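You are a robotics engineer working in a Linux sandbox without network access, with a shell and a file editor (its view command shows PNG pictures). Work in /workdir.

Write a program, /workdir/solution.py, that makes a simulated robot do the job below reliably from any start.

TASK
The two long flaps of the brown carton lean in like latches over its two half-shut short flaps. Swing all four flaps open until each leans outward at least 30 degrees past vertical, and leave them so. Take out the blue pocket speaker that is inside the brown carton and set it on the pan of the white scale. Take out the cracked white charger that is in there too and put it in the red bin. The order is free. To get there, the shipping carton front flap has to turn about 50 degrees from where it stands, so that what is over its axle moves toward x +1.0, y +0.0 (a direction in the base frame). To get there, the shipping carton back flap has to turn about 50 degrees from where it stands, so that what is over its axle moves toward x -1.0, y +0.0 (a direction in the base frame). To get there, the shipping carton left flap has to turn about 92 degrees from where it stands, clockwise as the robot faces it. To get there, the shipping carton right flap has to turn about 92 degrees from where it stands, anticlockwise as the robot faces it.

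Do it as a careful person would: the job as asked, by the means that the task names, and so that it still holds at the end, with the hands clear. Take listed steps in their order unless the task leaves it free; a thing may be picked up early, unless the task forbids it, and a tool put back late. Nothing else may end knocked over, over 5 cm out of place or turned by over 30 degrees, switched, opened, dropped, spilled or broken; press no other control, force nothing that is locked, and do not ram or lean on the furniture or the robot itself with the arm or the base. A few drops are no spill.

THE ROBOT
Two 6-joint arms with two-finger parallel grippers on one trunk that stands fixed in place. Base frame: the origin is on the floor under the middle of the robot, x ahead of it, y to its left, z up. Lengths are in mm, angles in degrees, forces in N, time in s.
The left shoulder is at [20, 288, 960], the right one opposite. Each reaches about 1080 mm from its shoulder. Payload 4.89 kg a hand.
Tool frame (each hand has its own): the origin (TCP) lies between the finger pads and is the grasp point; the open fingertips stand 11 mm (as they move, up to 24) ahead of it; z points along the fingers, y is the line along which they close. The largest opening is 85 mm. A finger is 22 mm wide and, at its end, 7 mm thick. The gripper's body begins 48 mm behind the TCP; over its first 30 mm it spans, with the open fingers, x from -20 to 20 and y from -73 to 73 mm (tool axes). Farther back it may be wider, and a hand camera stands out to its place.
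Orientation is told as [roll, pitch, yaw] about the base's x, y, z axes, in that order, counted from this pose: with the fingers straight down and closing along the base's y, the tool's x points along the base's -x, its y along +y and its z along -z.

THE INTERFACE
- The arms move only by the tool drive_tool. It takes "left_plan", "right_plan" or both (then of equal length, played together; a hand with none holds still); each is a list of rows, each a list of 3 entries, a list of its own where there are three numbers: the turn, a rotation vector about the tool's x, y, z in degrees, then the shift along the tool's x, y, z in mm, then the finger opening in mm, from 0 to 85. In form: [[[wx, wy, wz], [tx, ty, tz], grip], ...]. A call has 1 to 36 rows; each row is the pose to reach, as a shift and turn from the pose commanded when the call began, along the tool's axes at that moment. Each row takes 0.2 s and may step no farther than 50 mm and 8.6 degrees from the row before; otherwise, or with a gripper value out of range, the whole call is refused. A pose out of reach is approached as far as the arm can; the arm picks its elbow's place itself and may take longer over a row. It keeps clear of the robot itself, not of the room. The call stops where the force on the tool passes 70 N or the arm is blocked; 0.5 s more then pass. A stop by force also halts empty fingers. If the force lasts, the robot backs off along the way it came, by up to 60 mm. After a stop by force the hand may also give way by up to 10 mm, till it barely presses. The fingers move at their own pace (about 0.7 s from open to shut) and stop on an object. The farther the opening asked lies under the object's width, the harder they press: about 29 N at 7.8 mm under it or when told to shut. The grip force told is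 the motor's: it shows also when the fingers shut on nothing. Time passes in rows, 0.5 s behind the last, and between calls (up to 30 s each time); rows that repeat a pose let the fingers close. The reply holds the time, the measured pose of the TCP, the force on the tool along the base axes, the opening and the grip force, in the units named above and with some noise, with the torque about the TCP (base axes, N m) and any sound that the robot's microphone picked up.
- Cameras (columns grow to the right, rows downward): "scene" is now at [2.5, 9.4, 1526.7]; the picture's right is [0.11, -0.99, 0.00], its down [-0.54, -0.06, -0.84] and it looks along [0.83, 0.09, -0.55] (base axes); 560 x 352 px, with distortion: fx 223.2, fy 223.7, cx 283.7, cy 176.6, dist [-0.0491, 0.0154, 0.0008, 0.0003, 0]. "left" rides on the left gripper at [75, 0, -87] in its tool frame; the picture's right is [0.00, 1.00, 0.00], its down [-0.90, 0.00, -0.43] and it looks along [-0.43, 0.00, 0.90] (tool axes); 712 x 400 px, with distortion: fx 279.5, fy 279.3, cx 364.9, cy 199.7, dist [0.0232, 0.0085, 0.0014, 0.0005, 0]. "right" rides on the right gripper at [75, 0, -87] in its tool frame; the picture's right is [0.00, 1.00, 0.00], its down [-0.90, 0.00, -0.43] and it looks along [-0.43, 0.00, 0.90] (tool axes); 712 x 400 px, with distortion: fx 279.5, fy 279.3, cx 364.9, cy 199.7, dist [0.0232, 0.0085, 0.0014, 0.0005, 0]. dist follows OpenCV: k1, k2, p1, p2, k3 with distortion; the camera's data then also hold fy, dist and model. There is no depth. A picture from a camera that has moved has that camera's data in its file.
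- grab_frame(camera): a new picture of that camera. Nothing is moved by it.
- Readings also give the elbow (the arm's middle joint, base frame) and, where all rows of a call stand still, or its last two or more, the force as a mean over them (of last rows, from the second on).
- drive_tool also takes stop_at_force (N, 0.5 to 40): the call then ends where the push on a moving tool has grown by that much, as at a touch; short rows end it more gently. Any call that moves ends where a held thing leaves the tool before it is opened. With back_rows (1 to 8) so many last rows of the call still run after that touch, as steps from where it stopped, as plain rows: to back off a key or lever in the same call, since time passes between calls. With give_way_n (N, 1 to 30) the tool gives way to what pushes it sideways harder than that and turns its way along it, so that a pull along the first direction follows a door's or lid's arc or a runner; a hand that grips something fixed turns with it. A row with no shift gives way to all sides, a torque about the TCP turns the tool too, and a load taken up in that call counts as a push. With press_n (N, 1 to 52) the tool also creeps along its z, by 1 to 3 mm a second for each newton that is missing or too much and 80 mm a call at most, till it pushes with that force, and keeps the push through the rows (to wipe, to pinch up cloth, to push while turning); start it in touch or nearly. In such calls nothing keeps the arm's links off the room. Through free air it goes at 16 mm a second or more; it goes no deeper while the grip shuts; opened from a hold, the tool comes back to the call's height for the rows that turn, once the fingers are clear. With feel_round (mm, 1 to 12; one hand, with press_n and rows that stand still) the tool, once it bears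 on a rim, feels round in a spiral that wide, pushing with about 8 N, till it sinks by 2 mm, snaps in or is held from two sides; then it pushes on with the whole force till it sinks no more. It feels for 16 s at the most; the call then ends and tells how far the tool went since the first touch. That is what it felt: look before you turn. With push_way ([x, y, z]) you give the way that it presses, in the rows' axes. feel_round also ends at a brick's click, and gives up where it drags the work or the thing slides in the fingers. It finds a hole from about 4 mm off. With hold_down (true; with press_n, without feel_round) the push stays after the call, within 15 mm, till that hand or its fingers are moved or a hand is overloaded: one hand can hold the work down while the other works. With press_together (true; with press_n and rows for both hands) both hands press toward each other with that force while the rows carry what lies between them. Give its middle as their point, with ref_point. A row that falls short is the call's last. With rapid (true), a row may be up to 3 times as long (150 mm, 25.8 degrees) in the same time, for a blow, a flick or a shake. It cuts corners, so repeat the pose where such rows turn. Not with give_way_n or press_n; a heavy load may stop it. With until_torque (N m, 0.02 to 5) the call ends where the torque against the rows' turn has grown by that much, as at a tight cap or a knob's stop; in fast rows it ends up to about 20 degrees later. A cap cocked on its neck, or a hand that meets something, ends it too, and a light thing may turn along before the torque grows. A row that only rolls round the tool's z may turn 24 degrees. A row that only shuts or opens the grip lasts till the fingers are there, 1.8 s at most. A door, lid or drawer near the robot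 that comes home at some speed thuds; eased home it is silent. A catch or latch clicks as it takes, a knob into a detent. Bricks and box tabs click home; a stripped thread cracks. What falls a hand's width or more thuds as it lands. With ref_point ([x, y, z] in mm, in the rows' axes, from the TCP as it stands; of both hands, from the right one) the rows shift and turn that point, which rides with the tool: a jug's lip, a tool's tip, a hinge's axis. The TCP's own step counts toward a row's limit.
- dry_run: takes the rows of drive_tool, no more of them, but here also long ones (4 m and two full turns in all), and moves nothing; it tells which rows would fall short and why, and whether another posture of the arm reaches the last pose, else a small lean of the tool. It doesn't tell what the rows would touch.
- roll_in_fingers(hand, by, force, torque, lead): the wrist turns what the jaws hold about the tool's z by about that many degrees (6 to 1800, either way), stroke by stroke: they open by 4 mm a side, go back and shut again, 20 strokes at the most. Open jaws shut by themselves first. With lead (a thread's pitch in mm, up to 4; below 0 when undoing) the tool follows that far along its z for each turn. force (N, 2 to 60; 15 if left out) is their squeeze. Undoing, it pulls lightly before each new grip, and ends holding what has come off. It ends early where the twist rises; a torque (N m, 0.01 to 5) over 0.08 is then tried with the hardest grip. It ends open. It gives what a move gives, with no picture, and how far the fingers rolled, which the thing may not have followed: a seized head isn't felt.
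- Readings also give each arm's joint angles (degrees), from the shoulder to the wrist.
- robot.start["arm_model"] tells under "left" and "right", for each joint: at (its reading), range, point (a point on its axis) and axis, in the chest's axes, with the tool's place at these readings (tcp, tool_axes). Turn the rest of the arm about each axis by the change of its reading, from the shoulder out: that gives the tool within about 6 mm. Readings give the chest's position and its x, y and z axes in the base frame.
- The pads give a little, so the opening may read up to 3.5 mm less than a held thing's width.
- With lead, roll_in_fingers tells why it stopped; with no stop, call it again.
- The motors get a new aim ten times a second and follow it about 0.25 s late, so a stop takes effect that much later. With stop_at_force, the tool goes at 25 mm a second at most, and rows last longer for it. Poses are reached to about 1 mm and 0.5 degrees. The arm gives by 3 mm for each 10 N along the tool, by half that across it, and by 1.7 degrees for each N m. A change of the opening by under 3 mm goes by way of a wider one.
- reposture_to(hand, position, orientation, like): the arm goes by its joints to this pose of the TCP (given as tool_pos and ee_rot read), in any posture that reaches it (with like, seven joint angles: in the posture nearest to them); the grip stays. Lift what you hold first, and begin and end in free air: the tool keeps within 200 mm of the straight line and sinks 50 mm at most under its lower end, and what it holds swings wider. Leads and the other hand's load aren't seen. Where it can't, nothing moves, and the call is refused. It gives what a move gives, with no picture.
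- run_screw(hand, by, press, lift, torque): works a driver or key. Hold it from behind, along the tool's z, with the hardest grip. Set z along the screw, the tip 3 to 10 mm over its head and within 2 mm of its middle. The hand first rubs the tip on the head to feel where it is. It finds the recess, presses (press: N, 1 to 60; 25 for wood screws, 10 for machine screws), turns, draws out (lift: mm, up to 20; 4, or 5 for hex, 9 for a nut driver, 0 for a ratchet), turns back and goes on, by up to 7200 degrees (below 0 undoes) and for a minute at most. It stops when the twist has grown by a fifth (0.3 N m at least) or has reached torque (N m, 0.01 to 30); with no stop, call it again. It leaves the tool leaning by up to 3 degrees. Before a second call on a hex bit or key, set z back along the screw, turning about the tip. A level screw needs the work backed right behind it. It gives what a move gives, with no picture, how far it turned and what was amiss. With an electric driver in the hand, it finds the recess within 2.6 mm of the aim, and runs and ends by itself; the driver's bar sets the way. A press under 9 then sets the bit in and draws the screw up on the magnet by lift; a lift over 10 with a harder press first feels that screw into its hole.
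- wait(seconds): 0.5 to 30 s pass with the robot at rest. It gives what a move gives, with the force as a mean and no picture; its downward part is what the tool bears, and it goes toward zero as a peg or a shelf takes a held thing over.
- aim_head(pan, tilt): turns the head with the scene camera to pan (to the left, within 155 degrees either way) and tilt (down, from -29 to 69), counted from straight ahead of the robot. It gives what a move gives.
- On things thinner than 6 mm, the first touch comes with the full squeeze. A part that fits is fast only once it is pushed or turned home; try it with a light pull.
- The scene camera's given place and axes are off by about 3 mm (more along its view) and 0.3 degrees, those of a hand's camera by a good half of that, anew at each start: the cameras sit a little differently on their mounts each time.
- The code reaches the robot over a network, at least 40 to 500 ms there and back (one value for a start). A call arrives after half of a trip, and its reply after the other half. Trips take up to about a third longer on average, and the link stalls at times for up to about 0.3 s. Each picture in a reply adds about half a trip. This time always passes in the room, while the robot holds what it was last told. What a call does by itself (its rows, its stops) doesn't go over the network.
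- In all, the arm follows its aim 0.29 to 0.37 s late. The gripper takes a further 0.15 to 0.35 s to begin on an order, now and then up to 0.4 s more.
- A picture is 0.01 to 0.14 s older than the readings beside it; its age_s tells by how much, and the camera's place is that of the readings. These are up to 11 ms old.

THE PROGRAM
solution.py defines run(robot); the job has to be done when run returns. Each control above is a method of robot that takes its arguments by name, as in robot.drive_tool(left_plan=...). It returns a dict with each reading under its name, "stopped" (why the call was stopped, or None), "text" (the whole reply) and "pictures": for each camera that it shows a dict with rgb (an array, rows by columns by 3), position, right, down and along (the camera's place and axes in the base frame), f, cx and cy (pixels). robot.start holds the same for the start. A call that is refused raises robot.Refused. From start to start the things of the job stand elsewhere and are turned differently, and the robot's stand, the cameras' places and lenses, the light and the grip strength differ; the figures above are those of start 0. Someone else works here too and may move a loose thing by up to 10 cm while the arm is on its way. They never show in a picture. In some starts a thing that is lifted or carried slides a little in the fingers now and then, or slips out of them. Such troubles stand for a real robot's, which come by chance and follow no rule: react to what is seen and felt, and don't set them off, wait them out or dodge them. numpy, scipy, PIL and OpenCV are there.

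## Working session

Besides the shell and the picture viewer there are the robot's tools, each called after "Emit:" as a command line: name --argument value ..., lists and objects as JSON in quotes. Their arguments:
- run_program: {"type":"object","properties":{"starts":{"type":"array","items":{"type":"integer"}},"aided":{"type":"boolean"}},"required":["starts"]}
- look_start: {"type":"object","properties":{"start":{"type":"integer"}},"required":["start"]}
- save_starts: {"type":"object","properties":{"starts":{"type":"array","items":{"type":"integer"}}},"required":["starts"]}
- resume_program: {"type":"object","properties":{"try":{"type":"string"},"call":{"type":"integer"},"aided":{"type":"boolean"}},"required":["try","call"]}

Start 0 reads:
time: 0.0
left_tool_pos: [333.9, 197.9, 1335.8]
left_ee_rot: [0.0, 0.0, 0.0]
left_ft_force: [1.2, -0.4, 0.2]
left_moment: [-0.01, -0.01, -0.01]
left_grip_width: 85.0
left_grip_force: 0.1
left_joint angles: [16.7, -14.6, 0.0, 72.8, 58.2, 90.0, 16.7]
left_elbow: [-45.1, 445.0, 1367.9]
right_tool_pos: [383.4, -59.5, 1278.6]
right_ee_rot: [0.0, 0.0, 0.0]
right_ft_force: [0.6, 0.7, 0.6]
right_moment: [0.0, -0.01, -0.02]
right_grip_width: 85.1
right_grip_force: 0.0
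right_joint angles: [32.0, -0.3, 0.0, 70.1, 69.8, 90.0, 32.0]
right_elbow: [53.8, -415.9, 1382.8]
chest position: [-0.1, 0.0, 960.1]
chest axes: [[1.0, 0.0, 0.0], [0.0, 1.0, 0.0], [0.0, 0.0, 1.0]]
head pan, tilt: [6.1, 33.1]
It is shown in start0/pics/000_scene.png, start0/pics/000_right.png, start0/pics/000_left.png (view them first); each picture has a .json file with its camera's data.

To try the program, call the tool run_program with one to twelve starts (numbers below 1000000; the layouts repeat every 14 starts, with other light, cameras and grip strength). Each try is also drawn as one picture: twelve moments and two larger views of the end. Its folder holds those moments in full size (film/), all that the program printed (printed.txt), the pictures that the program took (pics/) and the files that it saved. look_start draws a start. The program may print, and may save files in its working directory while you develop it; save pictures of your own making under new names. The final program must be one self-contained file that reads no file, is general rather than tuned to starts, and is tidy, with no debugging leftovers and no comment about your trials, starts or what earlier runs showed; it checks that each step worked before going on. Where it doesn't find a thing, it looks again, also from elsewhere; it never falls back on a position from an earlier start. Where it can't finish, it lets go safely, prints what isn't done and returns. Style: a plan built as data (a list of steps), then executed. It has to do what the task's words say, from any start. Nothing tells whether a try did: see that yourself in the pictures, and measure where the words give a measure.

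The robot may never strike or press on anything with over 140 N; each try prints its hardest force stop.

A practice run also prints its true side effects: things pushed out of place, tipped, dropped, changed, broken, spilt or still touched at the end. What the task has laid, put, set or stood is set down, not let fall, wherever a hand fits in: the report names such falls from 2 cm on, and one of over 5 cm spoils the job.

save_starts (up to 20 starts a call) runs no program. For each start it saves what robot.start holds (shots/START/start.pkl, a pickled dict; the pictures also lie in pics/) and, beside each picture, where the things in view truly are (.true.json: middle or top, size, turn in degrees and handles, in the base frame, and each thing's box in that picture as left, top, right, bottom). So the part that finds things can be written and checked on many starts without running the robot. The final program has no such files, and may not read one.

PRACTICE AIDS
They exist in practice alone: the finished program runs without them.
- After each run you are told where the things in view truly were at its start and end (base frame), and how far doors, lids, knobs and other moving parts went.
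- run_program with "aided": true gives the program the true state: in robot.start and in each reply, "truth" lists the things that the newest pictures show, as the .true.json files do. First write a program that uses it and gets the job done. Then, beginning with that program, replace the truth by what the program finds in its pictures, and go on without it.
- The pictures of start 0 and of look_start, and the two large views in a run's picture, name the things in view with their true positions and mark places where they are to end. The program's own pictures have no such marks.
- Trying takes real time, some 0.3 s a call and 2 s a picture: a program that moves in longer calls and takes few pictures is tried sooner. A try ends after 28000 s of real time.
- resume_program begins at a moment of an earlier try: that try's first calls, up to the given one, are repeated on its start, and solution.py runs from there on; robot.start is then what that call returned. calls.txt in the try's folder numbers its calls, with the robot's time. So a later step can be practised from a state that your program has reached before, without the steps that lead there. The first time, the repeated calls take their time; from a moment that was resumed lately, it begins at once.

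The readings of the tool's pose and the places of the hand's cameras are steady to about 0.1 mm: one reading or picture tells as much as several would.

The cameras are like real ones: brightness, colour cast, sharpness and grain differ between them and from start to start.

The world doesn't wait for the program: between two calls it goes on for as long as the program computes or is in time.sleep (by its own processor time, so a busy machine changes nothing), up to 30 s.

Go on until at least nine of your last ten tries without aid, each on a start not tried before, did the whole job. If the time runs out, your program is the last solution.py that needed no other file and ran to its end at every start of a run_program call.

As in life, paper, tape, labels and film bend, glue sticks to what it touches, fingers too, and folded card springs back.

```bash
cd /workdir; ls -laR . | head -50; cat start0/pics/*.json; nproc; free -g; python3 -c "import cv2, numpy, scipy; print(cv2.__version__, numpy.__version__, scipy.__version__)"; pip list 2>/dev/null
```

```text
.:
total 16
drwxr-xr-x  4 agent agent 4096 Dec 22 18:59 .
drwxr-xr-x 22 root  root  4096 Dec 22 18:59 ..
drwxr-xr-x  2 agent agent 4096 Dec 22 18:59 pics
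drwxr-xr-x  3 agent agent 4096 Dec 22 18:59 start0

./pics:
total 8
drwxr-xr-x 2 agent agent 4096 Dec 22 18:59 .
drwxr-xr-x 4 agent agent 4096 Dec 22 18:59 ..

./start0:
total 12
drwxr-xr-x 3 agent agent 4096 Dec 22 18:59 .
drwxr-xr-x 4 agent agent 4096 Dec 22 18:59 ..
drwxr-xr-x 2 agent agent 4096 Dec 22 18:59 pics

./start0/pics:
total 944
drwxr-xr-x 2 agent agent   4096 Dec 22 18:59 .
drwxr-xr-x 3 agent agent   4096 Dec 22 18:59 ..
-rw-r--r-- 1 agent agent    270 Jan  1  1970 000_left.json
-rw-r--r-- 1 agent agent 339196 Jan  1  1970 000_left.png
-rw-r--r-- 1 agent agent    272 Jan  1  1970 000_right.json
-rw-r--r-- 1 agent agent 333398 Jan  1  1970 000_right.png
-rw-r--r-- 1 agent agent    270 Jan  1  1970 000_scene.json
-rw-r--r-- 1 agent agent 266930 Jan  1  1970 000_scene.png
{"position": [258.2, 196.8, 1423.4], "right": [-0.0005, 1.0, -0.0013], "down": [0.9022, 0.001, 0.4313], "along": [0.4313, -0.0009, -0.9022], "f": 279.5, "cx": 364.9, "cy": 199.7, "fy": 279.3, "dist": [0.0232, 0.0085, 0.0014, 0.0005, 0], "model": "radial", "age_s": 0.07}{"position": [308.1, -60.1, 1366.2], "right": [-0.0007, 1.0, -0.0015], "down": [0.9023, 0.0013, 0.4312], "along": [0.4312, -0.0011, -0.9023], "f": 279.5, "cx": 364.9, "cy": 199.7, "fy": 279.3, "dist": [0.0232, 0.0085, 0.0014, 0.0005, 0], "model": "radial", "age_s": 0.062}{"position": [2.5, 9.4, 1526.7], "right": [0.1062, -0.9943, 0.0], "down": [-0.5435, -0.0581, -0.8374], "along": [0.8326, 0.0889, -0.5466], "f": 223.2, "cx": 283.7, "cy": 176.6, "fy": 223.7, "dist": [-0.0491, 0.0154, 0.0008, 0.0003, 0], "model": "radial", "age_s": 0.084}2
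               total        used        free      shared  buff/cache   available
Mem:               3           0           3           0           0           3
Swap:              0           0           0
4.12.0 2.3.5 1.16.1
```

View /workdir/start0/pics/000_scene.png

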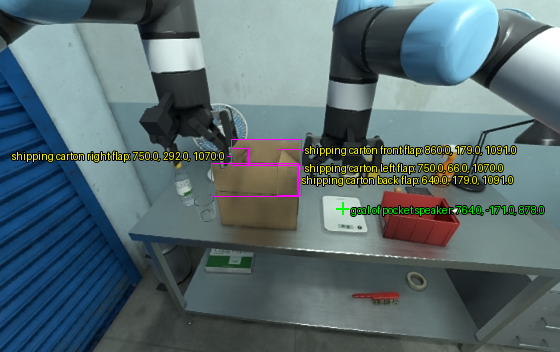

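View /workdir/start0/pics/000_right.png

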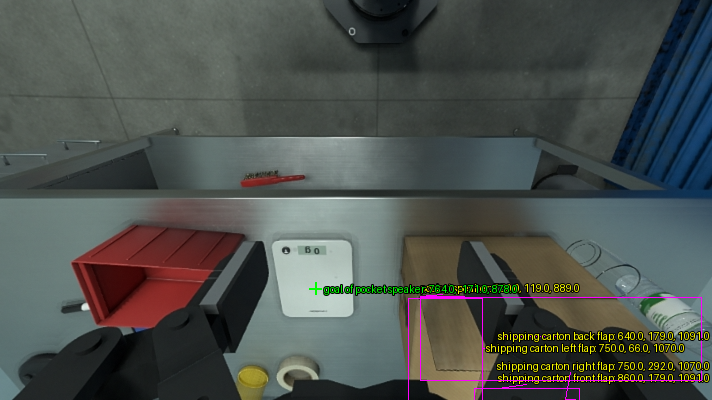

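View /workdir/start0/pics/000_left.png

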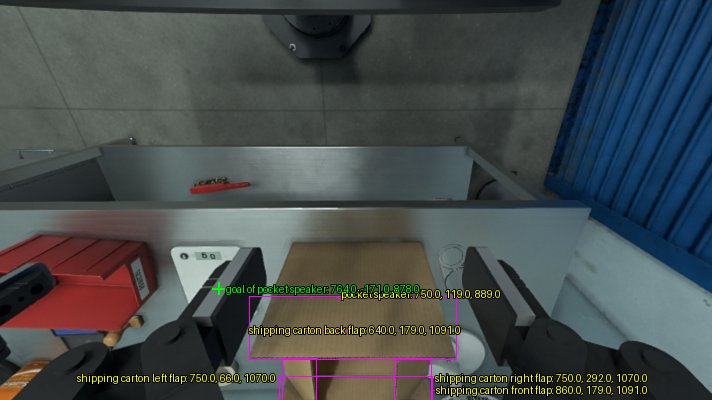

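Emit:
save_starts --starts '[0,1,2,3,4,5,6,7,8,9,10,11,12,13]'

```text
shots/0: start.pkl, pics/000_scene.true.json, pics/000_right.true.json, pics/000_left.true.json
shots/1: start.pkl, pics/000_scene.true.json, pics/000_right.true.json, pics/000_left.true.json
shots/2: start.pkl, pics/000_scene.true.json, pics/000_right.true.json, pics/000_left.true.json
shots/3: start.pkl, pics/000_scene.true.json, pics/000_right.true.json, pics/000_left.true.json
shots/4: start.pkl, pics/000_scene.true.json, pics/000_right.true.json, pics/000_left.true.json
shots/5: start.pkl, pics/000_scene.true.json, pics/000_right.true.json, pics/000_left.true.json
shots/6: start.pkl, pics/000_scene.true.json, pics/000_right.true.json, pics/000_left.true.json
shots/7: start.pkl, pics/000_scene.true.json, pics/000_right.true.json, pics/000_left.true.json
shots/8: start.pkl, pics/000_scene.true.json, pics/000_right.true.json, pics/000_left.true.json
shots/9: start.pkl, pics/000_scene.true.json, pics/000_right.true.json, pics/000_left.true.json
shots/10: start.pkl, pics/000_scene.true.json, pics/000_right.true.json, pics/000_left.true.json
shots/11: start.pkl, pics/000_scene.true.json, pics/000_right.true.json, pics/000_left.true.json
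shots/12: start.pkl, pics/000_scene.true.json, pics/000_right.true.json, pics/000_left.true.json
shots/13: start.pkl, pics/000_scene.true.json, pics/000_right.true.json, pics/000_left.true.json
```

```bash
cd /workdir; ls shots/0 shots/0/pics; cat shots/0/pics/000_scene.true.json; echo; cat shots/0/pics/000_right.true.json; python3 -c "
import pickle
d=pickle.load(open('shots/0/start.pkl','rb'))
for k,v in d.items():
    if k=='pictures':
        for c,p in v.items(): print(c,{a:(b.shape if a=='rgb' else b) for a,b in p.items()})
    else: print(k,':',v)
"
```

```text
shots/0:
pics
start.pkl

shots/0/pics:
000_left.json
000_left.png
000_left.true.json
000_right.json
000_right.png
000_right.true.json
000_scene.json
000_scene.png
000_scene.true.json
{"time_s": 0.0, "things": [{"name": "shipping carton front flap", "centre": [860.0, 179.0, 1091.0], "handles": [[857.0, 179.0, 1141.0]], "moves": "turns", "axis": [0.0, 1.0, 0.0], "pivot": [863.0, 179.0, 1035.0], "now": -3.1, "shut_open": [-90.0, 60.0], "box": [231, 139, 301, 165]}, {"name": "shipping carton back flap", "centre": [640.0, 179.0, 1091.0], "handles": [[643.0, 179.0, 1141.0]], "moves": "turns", "axis": [0.0, -1.0, 0.0], "pivot": [637.0, 179.0, 1035.0], "now": -3.1, "shut_open": [-90.0, 60.0], "box": [211, 163, 298, 196]}, {"name": "shipping carton left flap", "centre": [750.0, 66.0, 1070.0], "handles": [[750.0, 102.0, 1106.0]], "moves": "turns", "axis": [1.0, 0.0, 0.0], "pivot": [750.0, 26.0, 1030.0], "now": -45.3, "shut_open": [-90.0, 60.0], "box": [277, 149, 301, 195]}, {"name": "shipping carton right flap", "centre": [750.0, 292.0, 1070.0], "handles": [[750.0, 256.0, 1106.0]], "moves": "turns", "axis": [-1.0, 0.0, 0.0], "pivot": [750.0, 332.0, 1030.0], "now": -45.3, "shut_open": [-90.0, 60.0], "box": [231, 148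, 248, 165]}, {"name": "pocket speaker", "centre": [750.0, 119.0, 889.0], "size": [68.0, 108.0, 46.0], "yaw": 0.0, "tilt": 0, "foot_top_z": [866.0, 912.0]}, {"name": "parcel scale pan", "top": [764.0, -171.0, 878.0], "size": [146.0, 140.0], "yaw": -90.0}]}
{"time_s": 0.0, "things": [{"name": "shipping carton front flap", "centre": [860.0, 179.0, 1091.0], "handles": [[857.0, 179.0, 1141.0]], "moves": "turns", "axis": [0.0, 1.0, 0.0], "pivot": [863.0, 179.0, 1035.0], "now": -3.1, "shut_open": [-90.0, 60.0], "box": [474, 388, 579, 406]}, {"name": "shipping carton back flap", "centre": [640.0, 179.0, 1091.0], "handles": [[643.0, 179.0, 1141.0]], "moves": "turns", "axis": [0.0, -1.0, 0.0], "pivot": [637.0, 179.0, 1035.0], "now": -3.1, "shut_open": [-90.0, 60.0], "box": [420, 297, 701, 380]}, {"name": "shipping carton left flap", "centre": [750.0, 66.0, 1070.0], "handles": [[750.0, 102.0, 1106.0]], "moves": "turns", "axis": [1.0, 0.0, 0.0], "pivot": [750.0, 26.0, 1030.0], "now": -45.3, "shut_open": [-90.0, 60.0], "box": [408, 298, 482, 403]}, {"name": "shipping carton right flap", "centre": [750.0, 292.0, 1070.0], "handles": [[750.0, 256.0, 1106.0]], "moves": "turns", "axis": [-1.0, 0.0, 0.0], "pivot": [750.0, 332.0, 1030.0], "now": -45.3, "shut_open": [-90.0, 60.0], "box": [565, 399, 575, 406]}, {"name": "pocket speaker", "centre": [750.0, 119.0, 889.0], "size": [68.0, 108.0, 46.0], "yaw": 0.0, "tilt": 0, "foot_top_z": [866.0, 912.0], "box": [420, 296, 464, 297]}, {"name": "parcel scale pan", "top": [764.0, -171.0, 878.0], "size": [146.0, 140.0], "yaw": -90.0}]}stopped : None
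text : time: 0.0
left_tool_pos: [333.9, 197.9, 1335.8]
left_ee_rot: [0.0, 0.0, 0.0]
left_ft_force: [1.2, -0.4, 0.2]
left_moment: [-0.01, -0.01, -0.01]
left_grip_width: 85.0
left_grip_force: 0.1
left_joint angles: [16.7, -14.6, 0.0, 72.8, 58.2, 90.0, 16.7]
left_elbow: [-45.1, 445.0, 1367.9]
right_tool_pos: [383.4, -59.5, 1278.6]
right_ee_rot: [0.0, 0.0, 0.0]
right_ft_force: [0.6, 0.7, 0.6]
right_moment: [0.0, -0.01, -0.02]
right_grip_width: 85.1
right_grip_force: 0.0
right_joint angles: [32.0, -0.3, 0.0, 70.1, 69.8, 90.0, 32.0]
right_elbow: [53.8, -415.9, 1382.8]
chest position: [-0.1, 0.0, 960.1]
chest axes: [[1.0, 0.0, 0.0], [0.0, 1.0, 0.0], [0.0, 0.0, 1.0]]
head pan, tilt: [6.1, 33.1]
time : 0.0
left_tool_pos : [333.9, 197.9, 1335.8]
left_ee_rot : [0.0, 0.0, 0.0]
left_ft_force : [1.2, -0.4, 0.2]
left_moment : [-0.01, -0.01, -0.01]
left_grip_width : 85.0
left_grip_force : 0.1
left_joint angles : [16.7, -14.6, 0.0, 72.8, 58.2, 90.0, 16.7]
left_elbow : [-45.1, 445.0, 1367.9]
right_tool_pos : [383.4, -59.5, 1278.6]
right_ee_rot : [0.0, 0.0, 0.0]
right_ft_force : [0.6, 0.7, 0.6]
right_moment : [0.0, -0.01, -0.02]
right_grip_width : 85.1
right_grip_force : 0.0
right_joint angles : [32.0, -0.3, 0.0, 70.1, 69.8, 90.0, 32.0]
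right_elbow : [53.8, -415.9, 1382.8]
chest position : [-0.1, 0.0, 960.1]
chest axes : [[1.0, 0.0, 0.0], [0.0, 1.0, 0.0], [0.0, 0.0, 1.0]]
head pan, tilt : [6.1, 33.1]
scene {'position': array([   2.5,    9.4, 1526.7]), 'right': array([ 0.1062, -0.9943,  0.    ]), 'down': array([-0.5435, -0.0581, -0.8374]), 'along': array([ 0.8326,  0.0889, -0.5466]), 'f': 223.2, 'cx': 283.7, 'cy': 176.6, 'fy': 223.7, 'dist': array([-0.0491,  0.0154,  0.0008,  0.0003,  0.    ]), 'model': 'radial', 'age_s': 0.084, 'rgb': (352, 560, 3)}
right {'position': array([ 308.1,  -60.1, 1366.2]), 'right': array([-7.0e-04,  1.0e+00, -1.5e-03]), 'down': array([0.9023, 0.0013, 0.4312]), 'along': array([ 0.4312, -0.0011, -0.9023]), 'f': 279.5, 'cx': 364.9, 'cy': 199.7, 'fy': 279.3, 'dist': array([0.0232, 0.0085, 0.0014, 0.0005, 0.    ]), 'model': 'radial', 'age_s': 0.062, 'rgb': (400, 712, 3)}
left {'position': array([ 258.2,  196.8, 1423.4]), 'right': array([-5.0e-04,  1.0e+00, -1.3e-03]), 'down': array([0.9022, 0.001 , 0.4313]), 'along': array([ 4.313e-01, -9.000e-04, -9.022e-01]), 'f': 279.5, 'cx': 364.9, 'cy': 199.7, 'fy': 279.3, 'dist': array([0.0232, 0.0085, 0.0014, 0.0005, 0.    ]), 'model': 'radial', 'age_s': 0.07, 'rgb': (400, 712, 3)}
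arm_model : {'left': {'at': [16.72, -14.61, 0.0, 72.85, 58.24, 90.0, 16.71], 'range': [[-170.0, 170.0], [-95.0, 112.0], [0.0, 0.0], [2.0, 164.0], [-66.0, 273.0], [-170.0, 170.0], [-175.0, 175.0]], 'point': [[60.0, 420.0, 0.0], [20.3, 287.8, 0.0], [20.3, 287.8, 0.0], [-44.7, 444.1, 411.3], [274.6, 348.3, 617.6], [238.0, 226.6, 617.6], [333.8, 197.9, 517.6]], 'axis': [[0.0, 0.0, -1.0], [0.2876, 0.9577, 0.0], [0.0, 0.0, 0.0], [0.2876, 0.9577, 0.0], [-0.2876, -0.9577, 0.0], [0.9577, -0.2876, 0.0], [0.0, 0.0, 1.0]], 'slides': [False, False, False, False, False, False, False], 'tcp': [333.8, 197.9, 375.5], 'tool_axes': [[-1.0, 0.0001, 0.0], [0.0001, 1.0, 0.0], [0.0, 0.0, -1.0]]}, 'right': {'at': [32.03, -0.34, 0.0, 70.12, 69.78, 90.0, 32.02], 'range': [[-170.0, 170.0], [-95.0, 112.0], [0.0, 0.0], [2.0, 164.0], [-66.0, 273.0], [-170.0, 170.0], [-175.0, 175.0]], 'point': [[60.0, -420.0, 0.0], [-13.2, -303.0, 0.0], [-13.2, -303.0, 0.0], [54.2, -415.4, 425.0], [366.0, -220.3, 560.5], [298.7, -112.7, 560.5], [383.4, -59.6, 460.5]], 'axis': [[0.0, 0.0, 1.0], [-0.5303, 0.8478, 0.0], [0.0, 0.0, 0.0], [-0.5303, 0.8478, 0.0], [0.5303, -0.8478, 0.0], [-0.8478, -0.5303, 0.0], [0.0, 0.0001, -1.0]], 'slides': [False, False, False, False, False, False, False], 'tcp': [383.4, -59.6, 318.5], 'tool_axes': [[-1.0, 0.0, 0.0], [0.0, 1.0, 0.0001], [0.0, 0.0001, -1.0]]}}
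```

```bash
cd /workdir; mkdir -p tools view; cat > tools/summ.py <<'E'
import json,pickle,numpy as np,cv2
for s in range(14):
    th={}
    for c in ['scene','left','right']:
        for t in json.load(open(f'shots/{s}/pics/000_{c}.true.json'))['things']: th[t['name']]=t
    d=pickle.load(open(f'shots/{s}/start.pkl','rb'))
    print('==',s,d['left_tool_pos'],d['left_ee_rot'],d['right_tool_pos'],d['right_ee_rot'],d['head pan, tilt'],d['chest position'],d['pictures']['scene']['position'],d['pictures']['scene']['f'],d['pictures']['left']['f'])
    for n,t in th.items():
        print('  ',n,{k:v for k,v in t.items() if k not in('name','box','moves','shut_open')})
ims=[cv2.imread(f'shots/{s}/pics/000_scene.png') for s in range(14)]
for i,im in enumerate(ims): cv2.putText(im,str(i),(5,25),0,0.9,(0,255,255),2)
ims.append(ims[0]*0)
cv2.imwrite('view/all.png',np.vstack([np.hstack(ims[i:i+3]) for i in range(0,15,3)]))
E
python3 tools/summ.py
```

```text
== 0 [333.9, 197.9, 1335.8] [0.0, 0.0, 0.0] [383.4, -59.5, 1278.6] [0.0, 0.0, 0.0] [6.1, 33.1] [-0.1, 0.0, 960.1] [   2.5    9.4 1526.7] 223.2 279.5
   shipping carton front flap {'centre': [860.0, 179.0, 1091.0], 'handles': [[857.0, 179.0, 1141.0]], 'axis': [0.0, 1.0, 0.0], 'pivot': [863.0, 179.0, 1035.0], 'now': -3.1}
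   shipping carton back flap {'centre': [640.0, 179.0, 1091.0], 'handles': [[643.0, 179.0, 1141.0]], 'axis': [0.0, -1.0, 0.0], 'pivot': [637.0, 179.0, 1035.0], 'now': -3.1}
   shipping carton left flap {'centre': [750.0, 66.0, 1070.0], 'handles': [[750.0, 102.0, 1106.0]], 'axis': [1.0, 0.0, 0.0], 'pivot': [750.0, 26.0, 1030.0], 'now': -45.3}
   shipping carton right flap {'centre': [750.0, 292.0, 1070.0], 'handles': [[750.0, 256.0, 1106.0]], 'axis': [-1.0, 0.0, 0.0], 'pivot': [750.0, 332.0, 1030.0], 'now': -45.3}
   pocket speaker {'centre': [750.0, 119.0, 889.0], 'size': [68.0, 108.0, 46.0], 'yaw': 0.0, 'tilt': 0, 'foot_top_z': [866.0, 912.0]}
   parcel scale pan {'top': [764.0, -171.0, 878.0], 'size': [146.0, 140.0], 'yaw': -90.0}
== 1 [320.8, 218.4, 1343.6] [0.0, 0.0, 0.0] [383.8, -56.4, 1251.1] [0.0, 0.0, 0.0] [3.6, 42.8] [0.2, 0.1, 960.1] [  -3.2    5.3 1512.2] 259.0 279.5
   shipping carton front flap {'centre': [910.0, 299.0, 1091.0], 'handles': [[907.0, 299.0, 1141.0]], 'axis': [0.0, 1.0, 0.0], 'pivot': [913.0, 299.0, 1035.0], 'now': -3.1}
   shipping carton back flap {'centre': [690.0, 299.0, 1091.0], 'handles': [[693.0, 299.0, 1141.0]], 'axis': [0.0, -1.0, 0.0], 'pivot': [687.0, 299.0, 1035.0], 'now': -3.1}
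   shipping carton left flap {'centre': [800.0, 186.0, 1070.0], 'handles': [[800.0, 222.0, 1106.0]], 'axis': [1.0, 0.0, 0.0], 'pivot': [800.0, 146.0, 1030.0], 'now': -45.3}
   shipping carton right flap {'centre': [800.0, 412.0, 1070.0], 'handles': [[800.0, 376.0, 1106.0]], 'axis': [-1.0, 0.0, 0.0], 'pivot': [800.0, 452.0, 1030.0], 'now': -45.3}
   pocket speaker {'centre': [800.0, 239.0, 889.0], 'size': [68.0, 108.0, 46.0], 'yaw': 0.0, 'tilt': 0, 'foot_top_z': [866.0, 912.0]}
   parcel scale pan {'top': [814.0, -51.0, 878.0], 'size': [146.0, 140.0], 'yaw': -90.0}
== 2 [375.8, 289.3, 1320.0] [0.0, 0.0, 0.0] [387.5, -20.4, 1251.1] [0.0, 0.0, 0.0] [-0.3, 26.0] [-0.0, 0.1, 960.0] [ 5.800e+00 -4.000e-01  1.538e+03] 253.7 279.5
   shipping carton front flap {'centre': [898.0, 300.0, 1091.0], 'handles': [[895.0, 300.0, 1141.0]], 'axis': [0.0, 1.0, 0.0], 'pivot': [901.0, 300.0, 1035.0], 'now': -3.1}
   shipping carton back flap {'centre': [678.0, 300.0, 1091.0], 'handles': [[681.0, 300.0, 1141.0]], 'axis': [0.0, -1.0, 0.0], 'pivot': [675.0, 300.0, 1035.0], 'now': -3.1}
   shipping carton left flap {'centre': [788.0, 187.0, 1070.0], 'handles': [[788.0, 223.0, 1106.0]], 'axis': [1.0, 0.0, 0.0], 'pivot': [788.0, 147.0, 1030.0], 'now': -45.3}
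   shipping carton right flap {'centre': [788.0, 413.0, 1070.0], 'handles': [[788.0, 377.0, 1106.0]], 'axis': [-1.0, 0.0, 0.0], 'pivot': [788.0, 453.0, 1030.0], 'now': -45.3}
   pocket speaker {'centre': [788.0, 240.0, 889.0], 'size': [68.0, 108.0, 46.0], 'yaw': 0.0, 'tilt': 0, 'foot_top_z': [866.0, 912.0]}
   parcel scale pan {'top': [802.0, -50.0, 878.0], 'size': [146.0, 140.0], 'yaw': -90.0}
== 3 [464.2, 388.2, 1251.2] [0.0, 0.0, 0.0] [375.2, -98.7, 1250.9] [0.0, 0.0, 0.0] [-5.8, 34.0] [0.2, 0.2, 960.1] [   2.2   -8.9 1525.3] 241.2 279.5
   shipping carton front flap {'centre': [941.0, 250.0, 1091.0], 'handles': [[938.0, 250.0, 1141.0]], 'axis': [0.0, 1.0, 0.0], 'pivot': [944.0, 250.0, 1035.0], 'now': -3.1}
   shipping carton back flap {'centre': [721.0, 250.0, 1091.0], 'handles': [[724.0, 250.0, 1141.0]], 'axis': [0.0, -1.0, 0.0], 'pivot': [718.0, 250.0, 1035.0], 'now': -3.1}
   shipping carton left flap {'centre': [831.0, 137.0, 1070.0], 'handles': [[831.0, 173.0, 1106.0]], 'axis': [1.0, 0.0, 0.0], 'pivot': [831.0, 97.0, 1030.0], 'now': -45.3}
   shipping carton right flap {'centre': [831.0, 363.0, 1070.0], 'handles': [[831.0, 327.0, 1106.0]], 'axis': [-1.0, 0.0, 0.0], 'pivot': [831.0, 403.0, 1030.0], 'now': -45.3}
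   pocket speaker {'centre': [831.0, 190.0, 889.0], 'size': [68.0, 108.0, 46.0], 'yaw': 0.0, 'tilt': 0, 'foot_top_z': [866.0, 912.0]}
   parcel scale pan {'top': [845.0, -100.0, 878.0], 'size': [146.0, 140.0], 'yaw': -90.0}
== 4 [441.4, 345.3, 1279.5] [0.0, 0.0, 0.0] [385.6, -43.5, 1310.7] [0.0, 0.0, 0.0] [7.4, 25.8] [-0.0, -0.0, 959.9] [   5.2   11.8 1538.3] 233.7 279.5
   shipping carton front flap {'centre': [960.0, 243.0, 1091.0], 'handles': [[957.0, 243.0, 1141.0]], 'axis': [0.0, 1.0, 0.0], 'pivot': [963.0, 243.0, 1035.0], 'now': -3.1}
   shipping carton back flap {'centre': [740.0, 243.0, 1091.0], 'handles': [[743.0, 243.0, 1141.0]], 'axis': [0.0, -1.0, 0.0], 'pivot': [737.0, 243.0, 1035.0], 'now': -3.1}
   shipping carton left flap {'centre': [850.0, 130.0, 1070.0], 'handles': [[850.0, 166.0, 1106.0]], 'axis': [1.0, 0.0, 0.0], 'pivot': [850.0, 90.0, 1030.0], 'now': -45.3}
   shipping carton right flap {'centre': [850.0, 356.0, 1070.0], 'handles': [[850.0, 320.0, 1106.0]], 'axis': [-1.0, 0.0, 0.0], 'pivot': [850.0, 396.0, 1030.0], 'now': -45.3}
   parcel scale pan {'top': [864.0, -107.0, 878.0], 'size': [146.0, 140.0], 'yaw': -90.0}
== 5 [366.9, 300.6, 1308.7] [0.0, 0.0, 0.0] [386.6, -29.8, 1251.4] [0.1, -0.1, 0.0] [0.0, 39.8] [0.0, -0.1, 960.0] [-9.0000e-01  0.0000e+00  1.5166e+03] 300.1 279.5
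   shipping carton front flap {'centre': [860.0, 297.0, 1091.0], 'handles': [[857.0, 297.0, 1141.0]], 'axis': [0.0, 1.0, 0.0], 'pivot': [863.0, 297.0, 1035.0], 'now': -3.1}
   shipping carton back flap {'centre': [640.0, 297.0, 1091.0], 'handles': [[643.0, 297.0, 1141.0]], 'axis': [0.0, -1.0, 0.0], 'pivot': [637.0, 297.0, 1035.0], 'now': -3.1}
   shipping carton left flap {'centre': [750.0, 184.0, 1070.0], 'handles': [[750.0, 220.0, 1106.0]], 'axis': [1.0, 0.0, 0.0], 'pivot': [750.0, 144.0, 1030.0], 'now': -45.3}
   shipping carton right flap {'centre': [750.0, 410.0, 1070.0], 'handles': [[750.0, 374.0, 1106.0]], 'axis': [-1.0, 0.0, 0.0], 'pivot': [750.0, 450.0, 1030.0], 'now': -45.3}
   parcel scale pan {'top': [764.0, -53.0, 878.0], 'size': [146.0, 140.0], 'yaw': -90.0}
== 6 [328.9, 205.5, 1324.8] [0.0, 0.0, 0.0] [385.8, -42.3, 1274.8] [0.0, 0.0, 0.0] [10.0, 44.1] [0.1, 0.3, 960.1] [  -5.3   14.3 1510.2] 225.2 279.5
   shipping carton front flap {'centre': [860.0, 216.0, 1091.0], 'handles': [[857.0, 216.0, 1141.0]], 'axis': [0.0, 1.0, 0.0], 'pivot': [863.0, 216.0, 1035.0], 'now': -3.1}
   shipping carton back flap {'centre': [640.0, 216.0, 1091.0], 'handles': [[643.0, 216.0, 1141.0]], 'axis': [0.0, -1.0, 0.0], 'pivot': [637.0, 216.0, 1035.0], 'now': -3.1}
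   shipping carton left flap {'centre': [750.0, 103.0, 1070.0], 'handles': [[750.0, 139.0, 1106.0]], 'axis': [1.0, 0.0, 0.0], 'pivot': [750.0, 63.0, 1030.0], 'now': -45.3}
   shipping carton right flap {'centre': [750.0, 329.0, 1070.0], 'handles': [[750.0, 293.0, 1106.0]], 'axis': [-1.0, 0.0, 0.0], 'pivot': [750.0, 369.0, 1030.0], 'now': -45.3}
   pocket speaker {'centre': [750.0, 156.0, 889.0], 'size': [68.0, 108.0, 46.0], 'yaw': 0.0, 'tilt': 0, 'foot_top_z': [866.0, 912.0]}
   parcel scale pan {'top': [764.0, -134.0, 878.0], 'size': [146.0, 140.0], 'yaw': -90.0}
   reject bin {'top': [671.0, -388.0, 864.0], 'size': [136.0, 221.0], 'yaw': 74.0}
== 7 [373.1, 293.2, 1340.7] [0.0, 0.0, 0.0] [386.8, -34.2, 1318.1] [0.0, 0.0, 0.0] [-0.5, 31.2] [-0.0, 0.0, 959.8] [ 3.9000e+00 -9.0000e-01  1.5297e+03] 301.2 279.5
   shipping carton front flap {'centre': [910.0, 340.0, 1091.0], 'handles': [[907.0, 340.0, 1141.0]], 'axis': [0.0, 1.0, 0.0], 'pivot': [913.0, 340.0, 1035.0], 'now': -3.1}
   shipping carton back flap {'centre': [690.0, 340.0, 1091.0], 'handles': [[693.0, 340.0, 1141.0]], 'axis': [0.0, -1.0, 0.0], 'pivot': [687.0, 340.0, 1035.0], 'now': -3.1}
   shipping carton left flap {'centre': [800.0, 227.0, 1070.0], 'handles': [[800.0, 263.0, 1106.0]], 'axis': [1.0, 0.0, 0.0], 'pivot': [800.0, 187.0, 1030.0], 'now': -45.3}
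   shipping carton right flap {'centre': [800.0, 453.0, 1070.0], 'handles': [[800.0, 417.0, 1106.0]], 'axis': [-1.0, 0.0, 0.0], 'pivot': [800.0, 493.0, 1030.0], 'now': -45.3}
   parcel scale pan {'top': [814.0, -10.0, 878.0], 'size': [146.0, 140.0], 'yaw': -90.0}
   reject bin {'top': [745.0, -267.0, 864.0], 'size': [136.0, 221.0], 'yaw': -138.0}
== 8 [381.8, 410.4, 1289.3] [0.0, 0.0, 0.0] [387.3, -23.4, 1299.4] [0.0, 0.0, 0.0] [4.0, 36.1] [-0.0, 0.1, 960.0] [1.2000e+00 6.0000e+00 1.5222e+03] 230.5 279.5
   shipping carton front flap {'centre': [960.0, 359.0, 1091.0], 'handles': [[957.0, 359.0, 1141.0]], 'axis': [0.0, 1.0, 0.0], 'pivot': [963.0, 359.0, 1035.0], 'now': -3.1}
   shipping carton back flap {'centre': [740.0, 359.0, 1091.0], 'handles': [[743.0, 359.0, 1141.0]], 'axis': [0.0, -1.0, 0.0], 'pivot': [737.0, 359.0, 1035.0], 'now': -3.1}
   shipping carton left flap {'centre': [850.0, 246.0, 1070.0], 'handles': [[850.0, 282.0, 1106.0]], 'axis': [1.0, 0.0, 0.0], 'pivot': [850.0, 206.0, 1030.0], 'now': -45.3}
   parcel scale pan {'top': [864.0, 9.0, 878.0], 'size': [146.0, 140.0], 'yaw': -90.0}
   reject bin {'top': [792.0, -267.0, 864.0], 'size': [136.0, 221.0], 'yaw': -142.0}
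== 9 [492.3, 353.3, 1251.4] [0.0, 0.0, 0.0] [381.1, -73.8, 1309.6] [0.0, 0.0, 0.0] [-3.7, 28.4] [-0.1, -0.0, 960.1] [   4.9   -5.8 1534.2] 295.0 279.5
   shipping carton front flap {'centre': [942.0, 250.0, 1091.0], 'handles': [[939.0, 250.0, 1141.0]], 'axis': [0.0, 1.0, 0.0], 'pivot': [945.0, 250.0, 1035.0], 'now': -3.1}
   shipping carton back flap {'centre': [722.0, 250.0, 1091.0], 'handles': [[725.0, 250.0, 1141.0]], 'axis': [0.0, -1.0, 0.0], 'pivot': [719.0, 250.0, 1035.0], 'now': -3.1}
   shipping carton left flap {'centre': [832.0, 137.0, 1070.0], 'handles': [[832.0, 173.0, 1106.0]], 'axis': [1.0, 0.0, 0.0], 'pivot': [832.0, 97.0, 1030.0], 'now': -45.3}
   shipping carton right flap {'centre': [832.0, 363.0, 1070.0], 'handles': [[832.0, 327.0, 1106.0]], 'axis': [-1.0, 0.0, 0.0], 'pivot': [832.0, 403.0, 1030.0], 'now': -45.3}
   parcel scale pan {'top': [846.0, -100.0, 878.0], 'size': [146.0, 140.0], 'yaw': -90.0}
== 10 [396.7, 259.8, 1272.5] [0.0, 0.0, 0.0] [386.8, -32.7, 1251.1] [0.0, 0.0, 0.0] [0.6, 38.6] [-0.0, 0.1, 960.0] [-1.0000e-01  1.0000e+00  1.5184e+03] 271.5 279.5
   shipping carton front flap {'centre': [889.0, 250.0, 1091.0], 'handles': [[886.0, 250.0, 1141.0]], 'axis': [0.0, 1.0, 0.0], 'pivot': [892.0, 250.0, 1035.0], 'now': -3.1}
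   shipping carton back flap {'centre': [669.0, 250.0, 1091.0], 'handles': [[672.0, 250.0, 1141.0]], 'axis': [0.0, -1.0, 0.0], 'pivot': [666.0, 250.0, 1035.0], 'now': -3.1}
   shipping carton left flap {'centre': [779.0, 137.0, 1070.0], 'handles': [[779.0, 173.0, 1106.0]], 'axis': [1.0, 0.0, 0.0], 'pivot': [779.0, 97.0, 1030.0], 'now': -45.3}
   shipping carton right flap {'centre': [779.0, 363.0, 1070.0], 'handles': [[779.0, 327.0, 1106.0]], 'axis': [-1.0, 0.0, 0.0], 'pivot': [779.0, 403.0, 1030.0], 'now': -45.3}
   pocket speaker {'centre': [779.0, 190.0, 889.0], 'size': [68.0, 108.0, 46.0], 'yaw': 0.0, 'tilt': 0, 'foot_top_z': [866.0, 912.0]}
   parcel scale pan {'top': [793.0, -100.0, 878.0], 'size': [146.0, 140.0], 'yaw': -90.0}
== 11 [383.8, 278.9, 1319.1] [0.0, 0.0, 0.0] [387.0, -27.0, 1251.1] [0.0, 0.0, 0.0] [2.3, 32.6] [-0.0, -0.0, 959.9] [   3.2    3.7 1527.5] 248.1 279.5
   shipping carton front flap {'centre': [792.0, 250.0, 1091.0], 'handles': [[789.0, 250.0, 1141.0]], 'axis': [0.0, 1.0, 0.0], 'pivot': [795.0, 250.0, 1035.0], 'now': -3.1}
   shipping carton back flap {'centre': [572.0, 250.0, 1091.0], 'handles': [[575.0, 250.0, 1141.0]], 'axis': [0.0, -1.0, 0.0], 'pivot': [569.0, 250.0, 1035.0], 'now': -3.1}
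   shipping carton left flap {'centre': [682.0, 137.0, 1070.0], 'handles': [[682.0, 173.0, 1106.0]], 'axis': [1.0, 0.0, 0.0], 'pivot': [682.0, 97.0, 1030.0], 'now': -45.3}
   shipping carton right flap {'centre': [682.0, 363.0, 1070.0], 'handles': [[682.0, 327.0, 1106.0]], 'axis': [-1.0, 0.0, 0.0], 'pivot': [682.0, 403.0, 1030.0], 'now': -45.3}
   parcel scale pan {'top': [696.0, -100.0, 878.0], 'size': [146.0, 140.0], 'yaw': -90.0}
   reject bin {'top': [618.0, -349.0, 864.0], 'size': [136.0, 221.0], 'yaw': 14.0}
   parcel scale tare button {'centre': [592.0, -155.0, 879.0], 'handles': [[592.0, -155.0, 881.0]], 'axis': [0.0, 0.0, -1.0], 'now': -0.0}
== 12 [438.7, 348.6, 1283.1] [0.0, 0.0, 0.0] [380.1, -77.6, 1283.7] [0.0, 0.0, 0.0] [-2.2, 36.0] [-0.1, 0.0, 960.2] [ 1.4000e+00 -3.3000e+00  1.5223e+03] 287.5 279.5
   shipping carton front flap {'centre': [910.0, 263.0, 1091.0], 'handles': [[907.0, 263.0, 1141.0]], 'axis': [0.0, 1.0, 0.0], 'pivot': [913.0, 263.0, 1035.0], 'now': -3.1}
   shipping carton back flap {'centre': [690.0, 263.0, 1091.0], 'handles': [[693.0, 263.0, 1141.0]], 'axis': [0.0, -1.0, 0.0], 'pivot': [687.0, 263.0, 1035.0], 'now': -3.1}
   shipping carton left flap {'centre': [800.0, 150.0, 1070.0], 'handles': [[800.0, 186.0, 1106.0]], 'axis': [1.0, 0.0, 0.0], 'pivot': [800.0, 110.0, 1030.0], 'now': -45.3}
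   shipping carton right flap {'centre': [800.0, 376.0, 1070.0], 'handles': [[800.0, 340.0, 1106.0]], 'axis': [-1.0, 0.0, 0.0], 'pivot': [800.0, 416.0, 1030.0], 'now': -45.3}
   pocket speaker {'centre': [800.0, 203.0, 889.0], 'size': [68.0, 108.0, 46.0], 'yaw': 0.0, 'tilt': 0, 'foot_top_z': [866.0, 912.0]}
   parcel scale pan {'top': [814.0, -87.0, 878.0], 'size': [146.0, 140.0], 'yaw': -90.0}
== 13 [339.6, 331.0, 1314.4] [0.0, 0.0, 0.0] [388.2, -7.8, 1251.1] [0.0, 0.0, 0.0] [-3.2, 36.3] [0.1, -0.2, 959.9] [ 1.2000e+00 -4.9000e+00  1.5219e+03] 266.4 279.5
   shipping carton front flap {'centre': [910.0, 304.0, 1091.0], 'handles': [[907.0, 304.0, 1141.0]], 'axis': [0.0, 1.0, 0.0], 'pivot': [913.0, 304.0, 1035.0], 'now': -3.1}
   shipping carton back flap {'centre': [690.0, 304.0, 1091.0], 'handles': [[693.0, 304.0, 1141.0]], 'axis': [0.0, -1.0, 0.0], 'pivot': [687.0, 304.0, 1035.0], 'now': -3.1}
   shipping carton left flap {'centre': [800.0, 191.0, 1070.0], 'handles': [[800.0, 227.0, 1106.0]], 'axis': [1.0, 0.0, 0.0], 'pivot': [800.0, 151.0, 1030.0], 'now': -45.3}
   shipping carton right flap {'centre': [800.0, 417.0, 1070.0], 'handles': [[800.0, 381.0, 1106.0]], 'axis': [-1.0, 0.0, 0.0], 'pivot': [800.0, 457.0, 1030.0], 'now': -45.3}
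   pocket speaker {'centre': [800.0, 244.0, 889.0], 'size': [68.0, 108.0, 46.0], 'yaw': 0.0, 'tilt': 0, 'foot_top_z': [866.0, 912.0]}
   parcel scale pan {'top': [814.0, -46.0, 878.0], 'size': [146.0, 140.0], 'yaw': -90.0}
```

View /workdir/view/all.png

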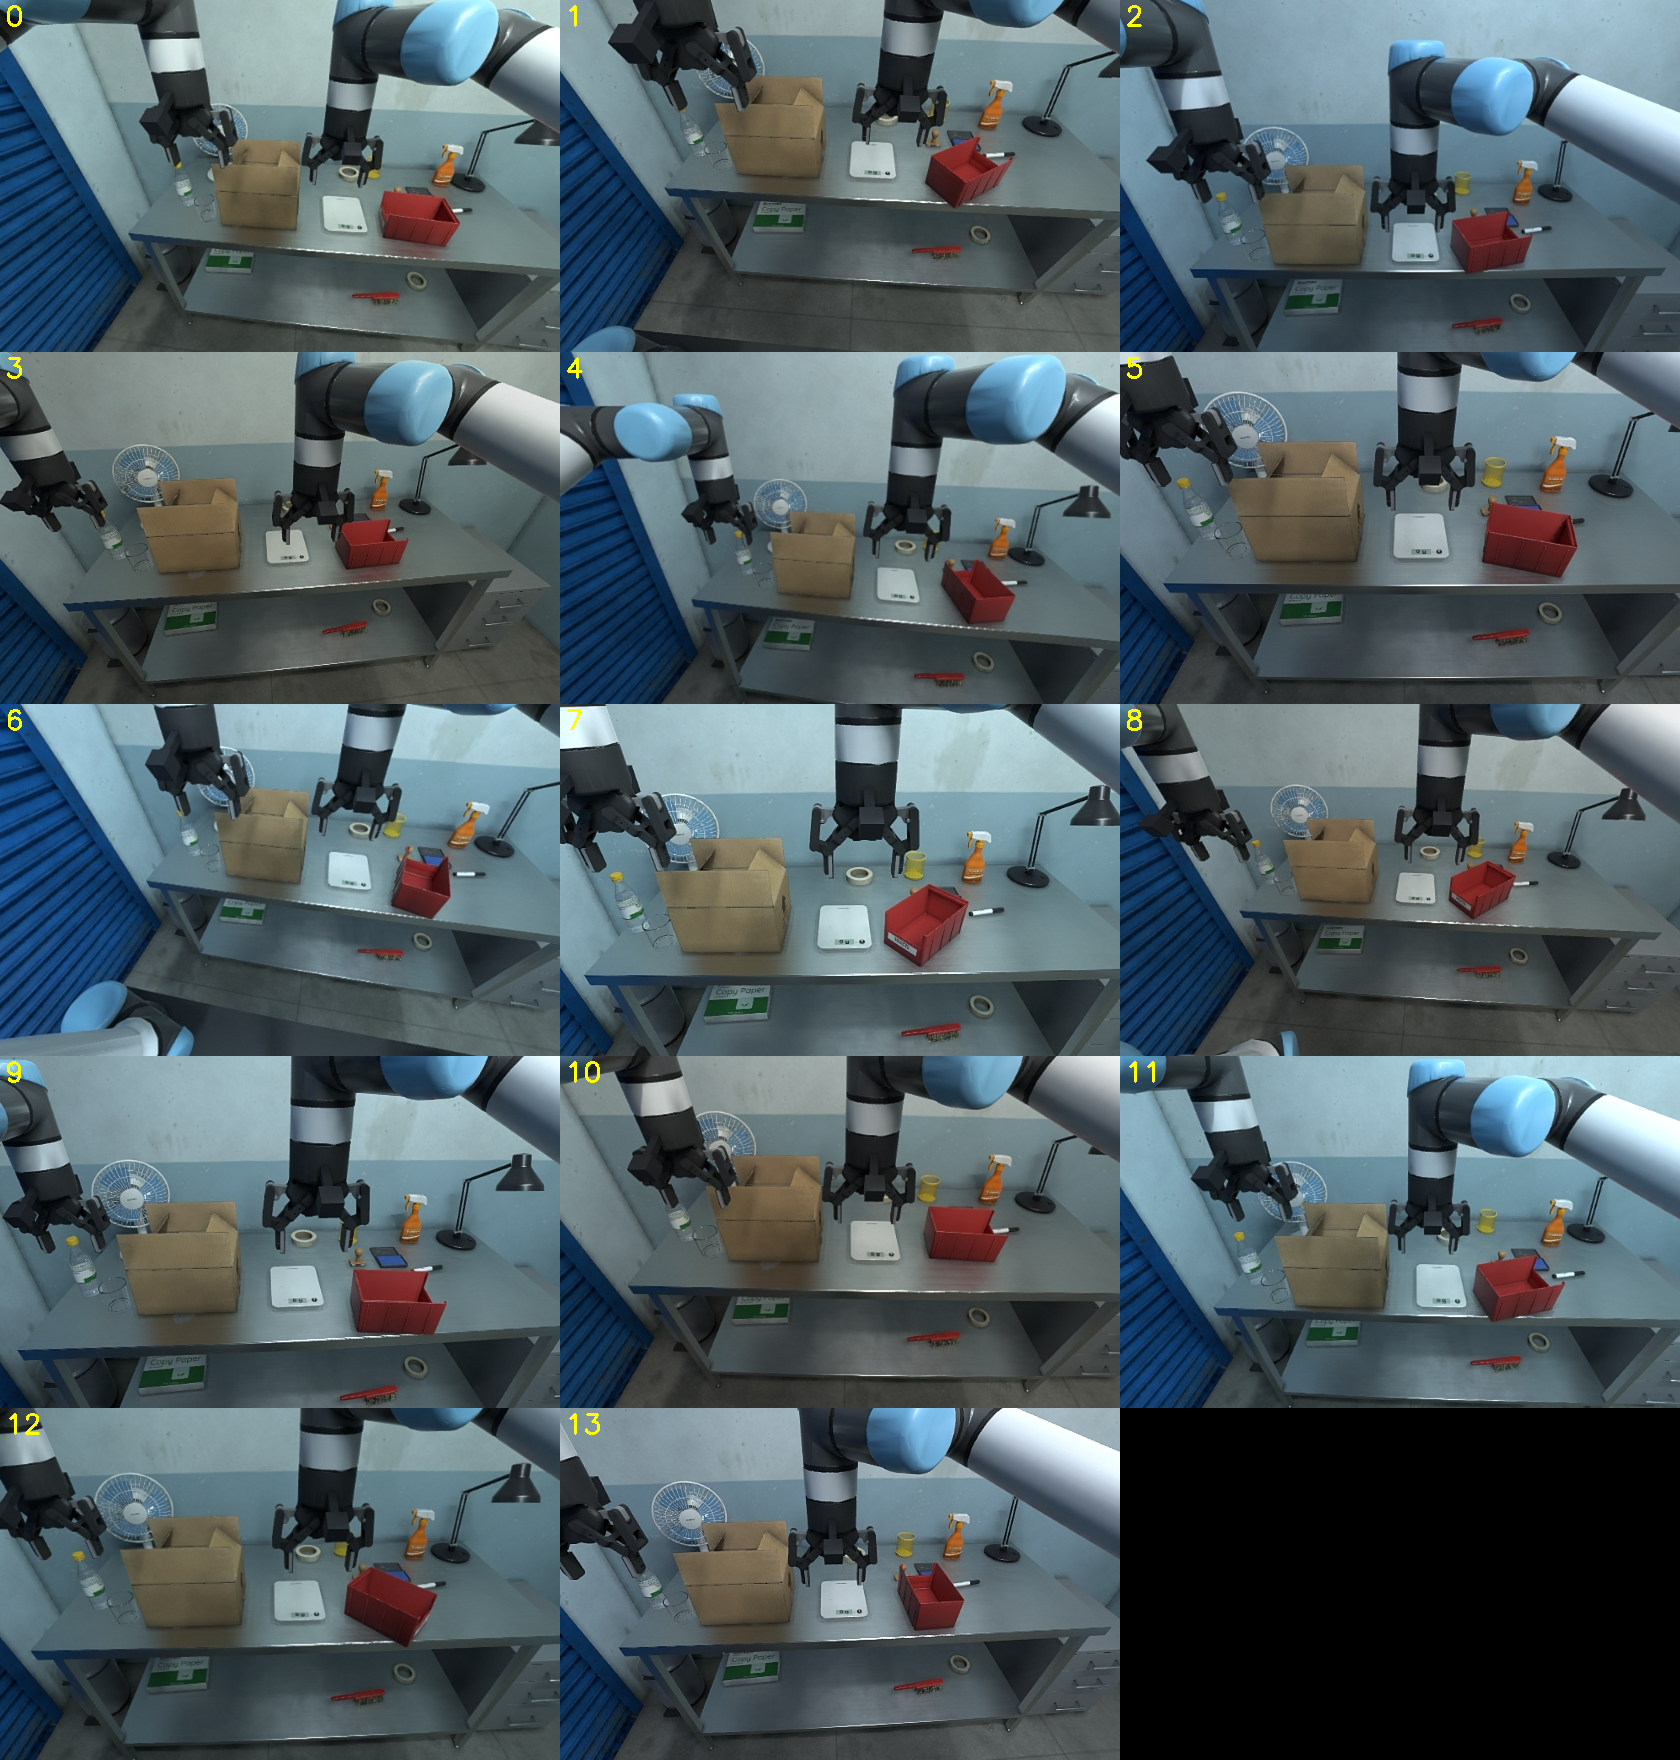

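```bash
cd /workdir; python3 -c "
import cv2,numpy as np
a=cv2.imread('shots/7/pics/000_scene.png')[80:290,20:460]
a=cv2.resize(a,None,fx=3.2,fy=3.2,interpolation=cv2.INTER_CUBIC)
b=np.hstack([cv2.imread('shots/3/pics/000_left.png'),cv2.imread('shots/11/pics/000_left.png')])[:,:a.shape[1]]
cv2.imwrite('view/a.png',np.vstack([a,b]))
"
```

```text
(no output)
```

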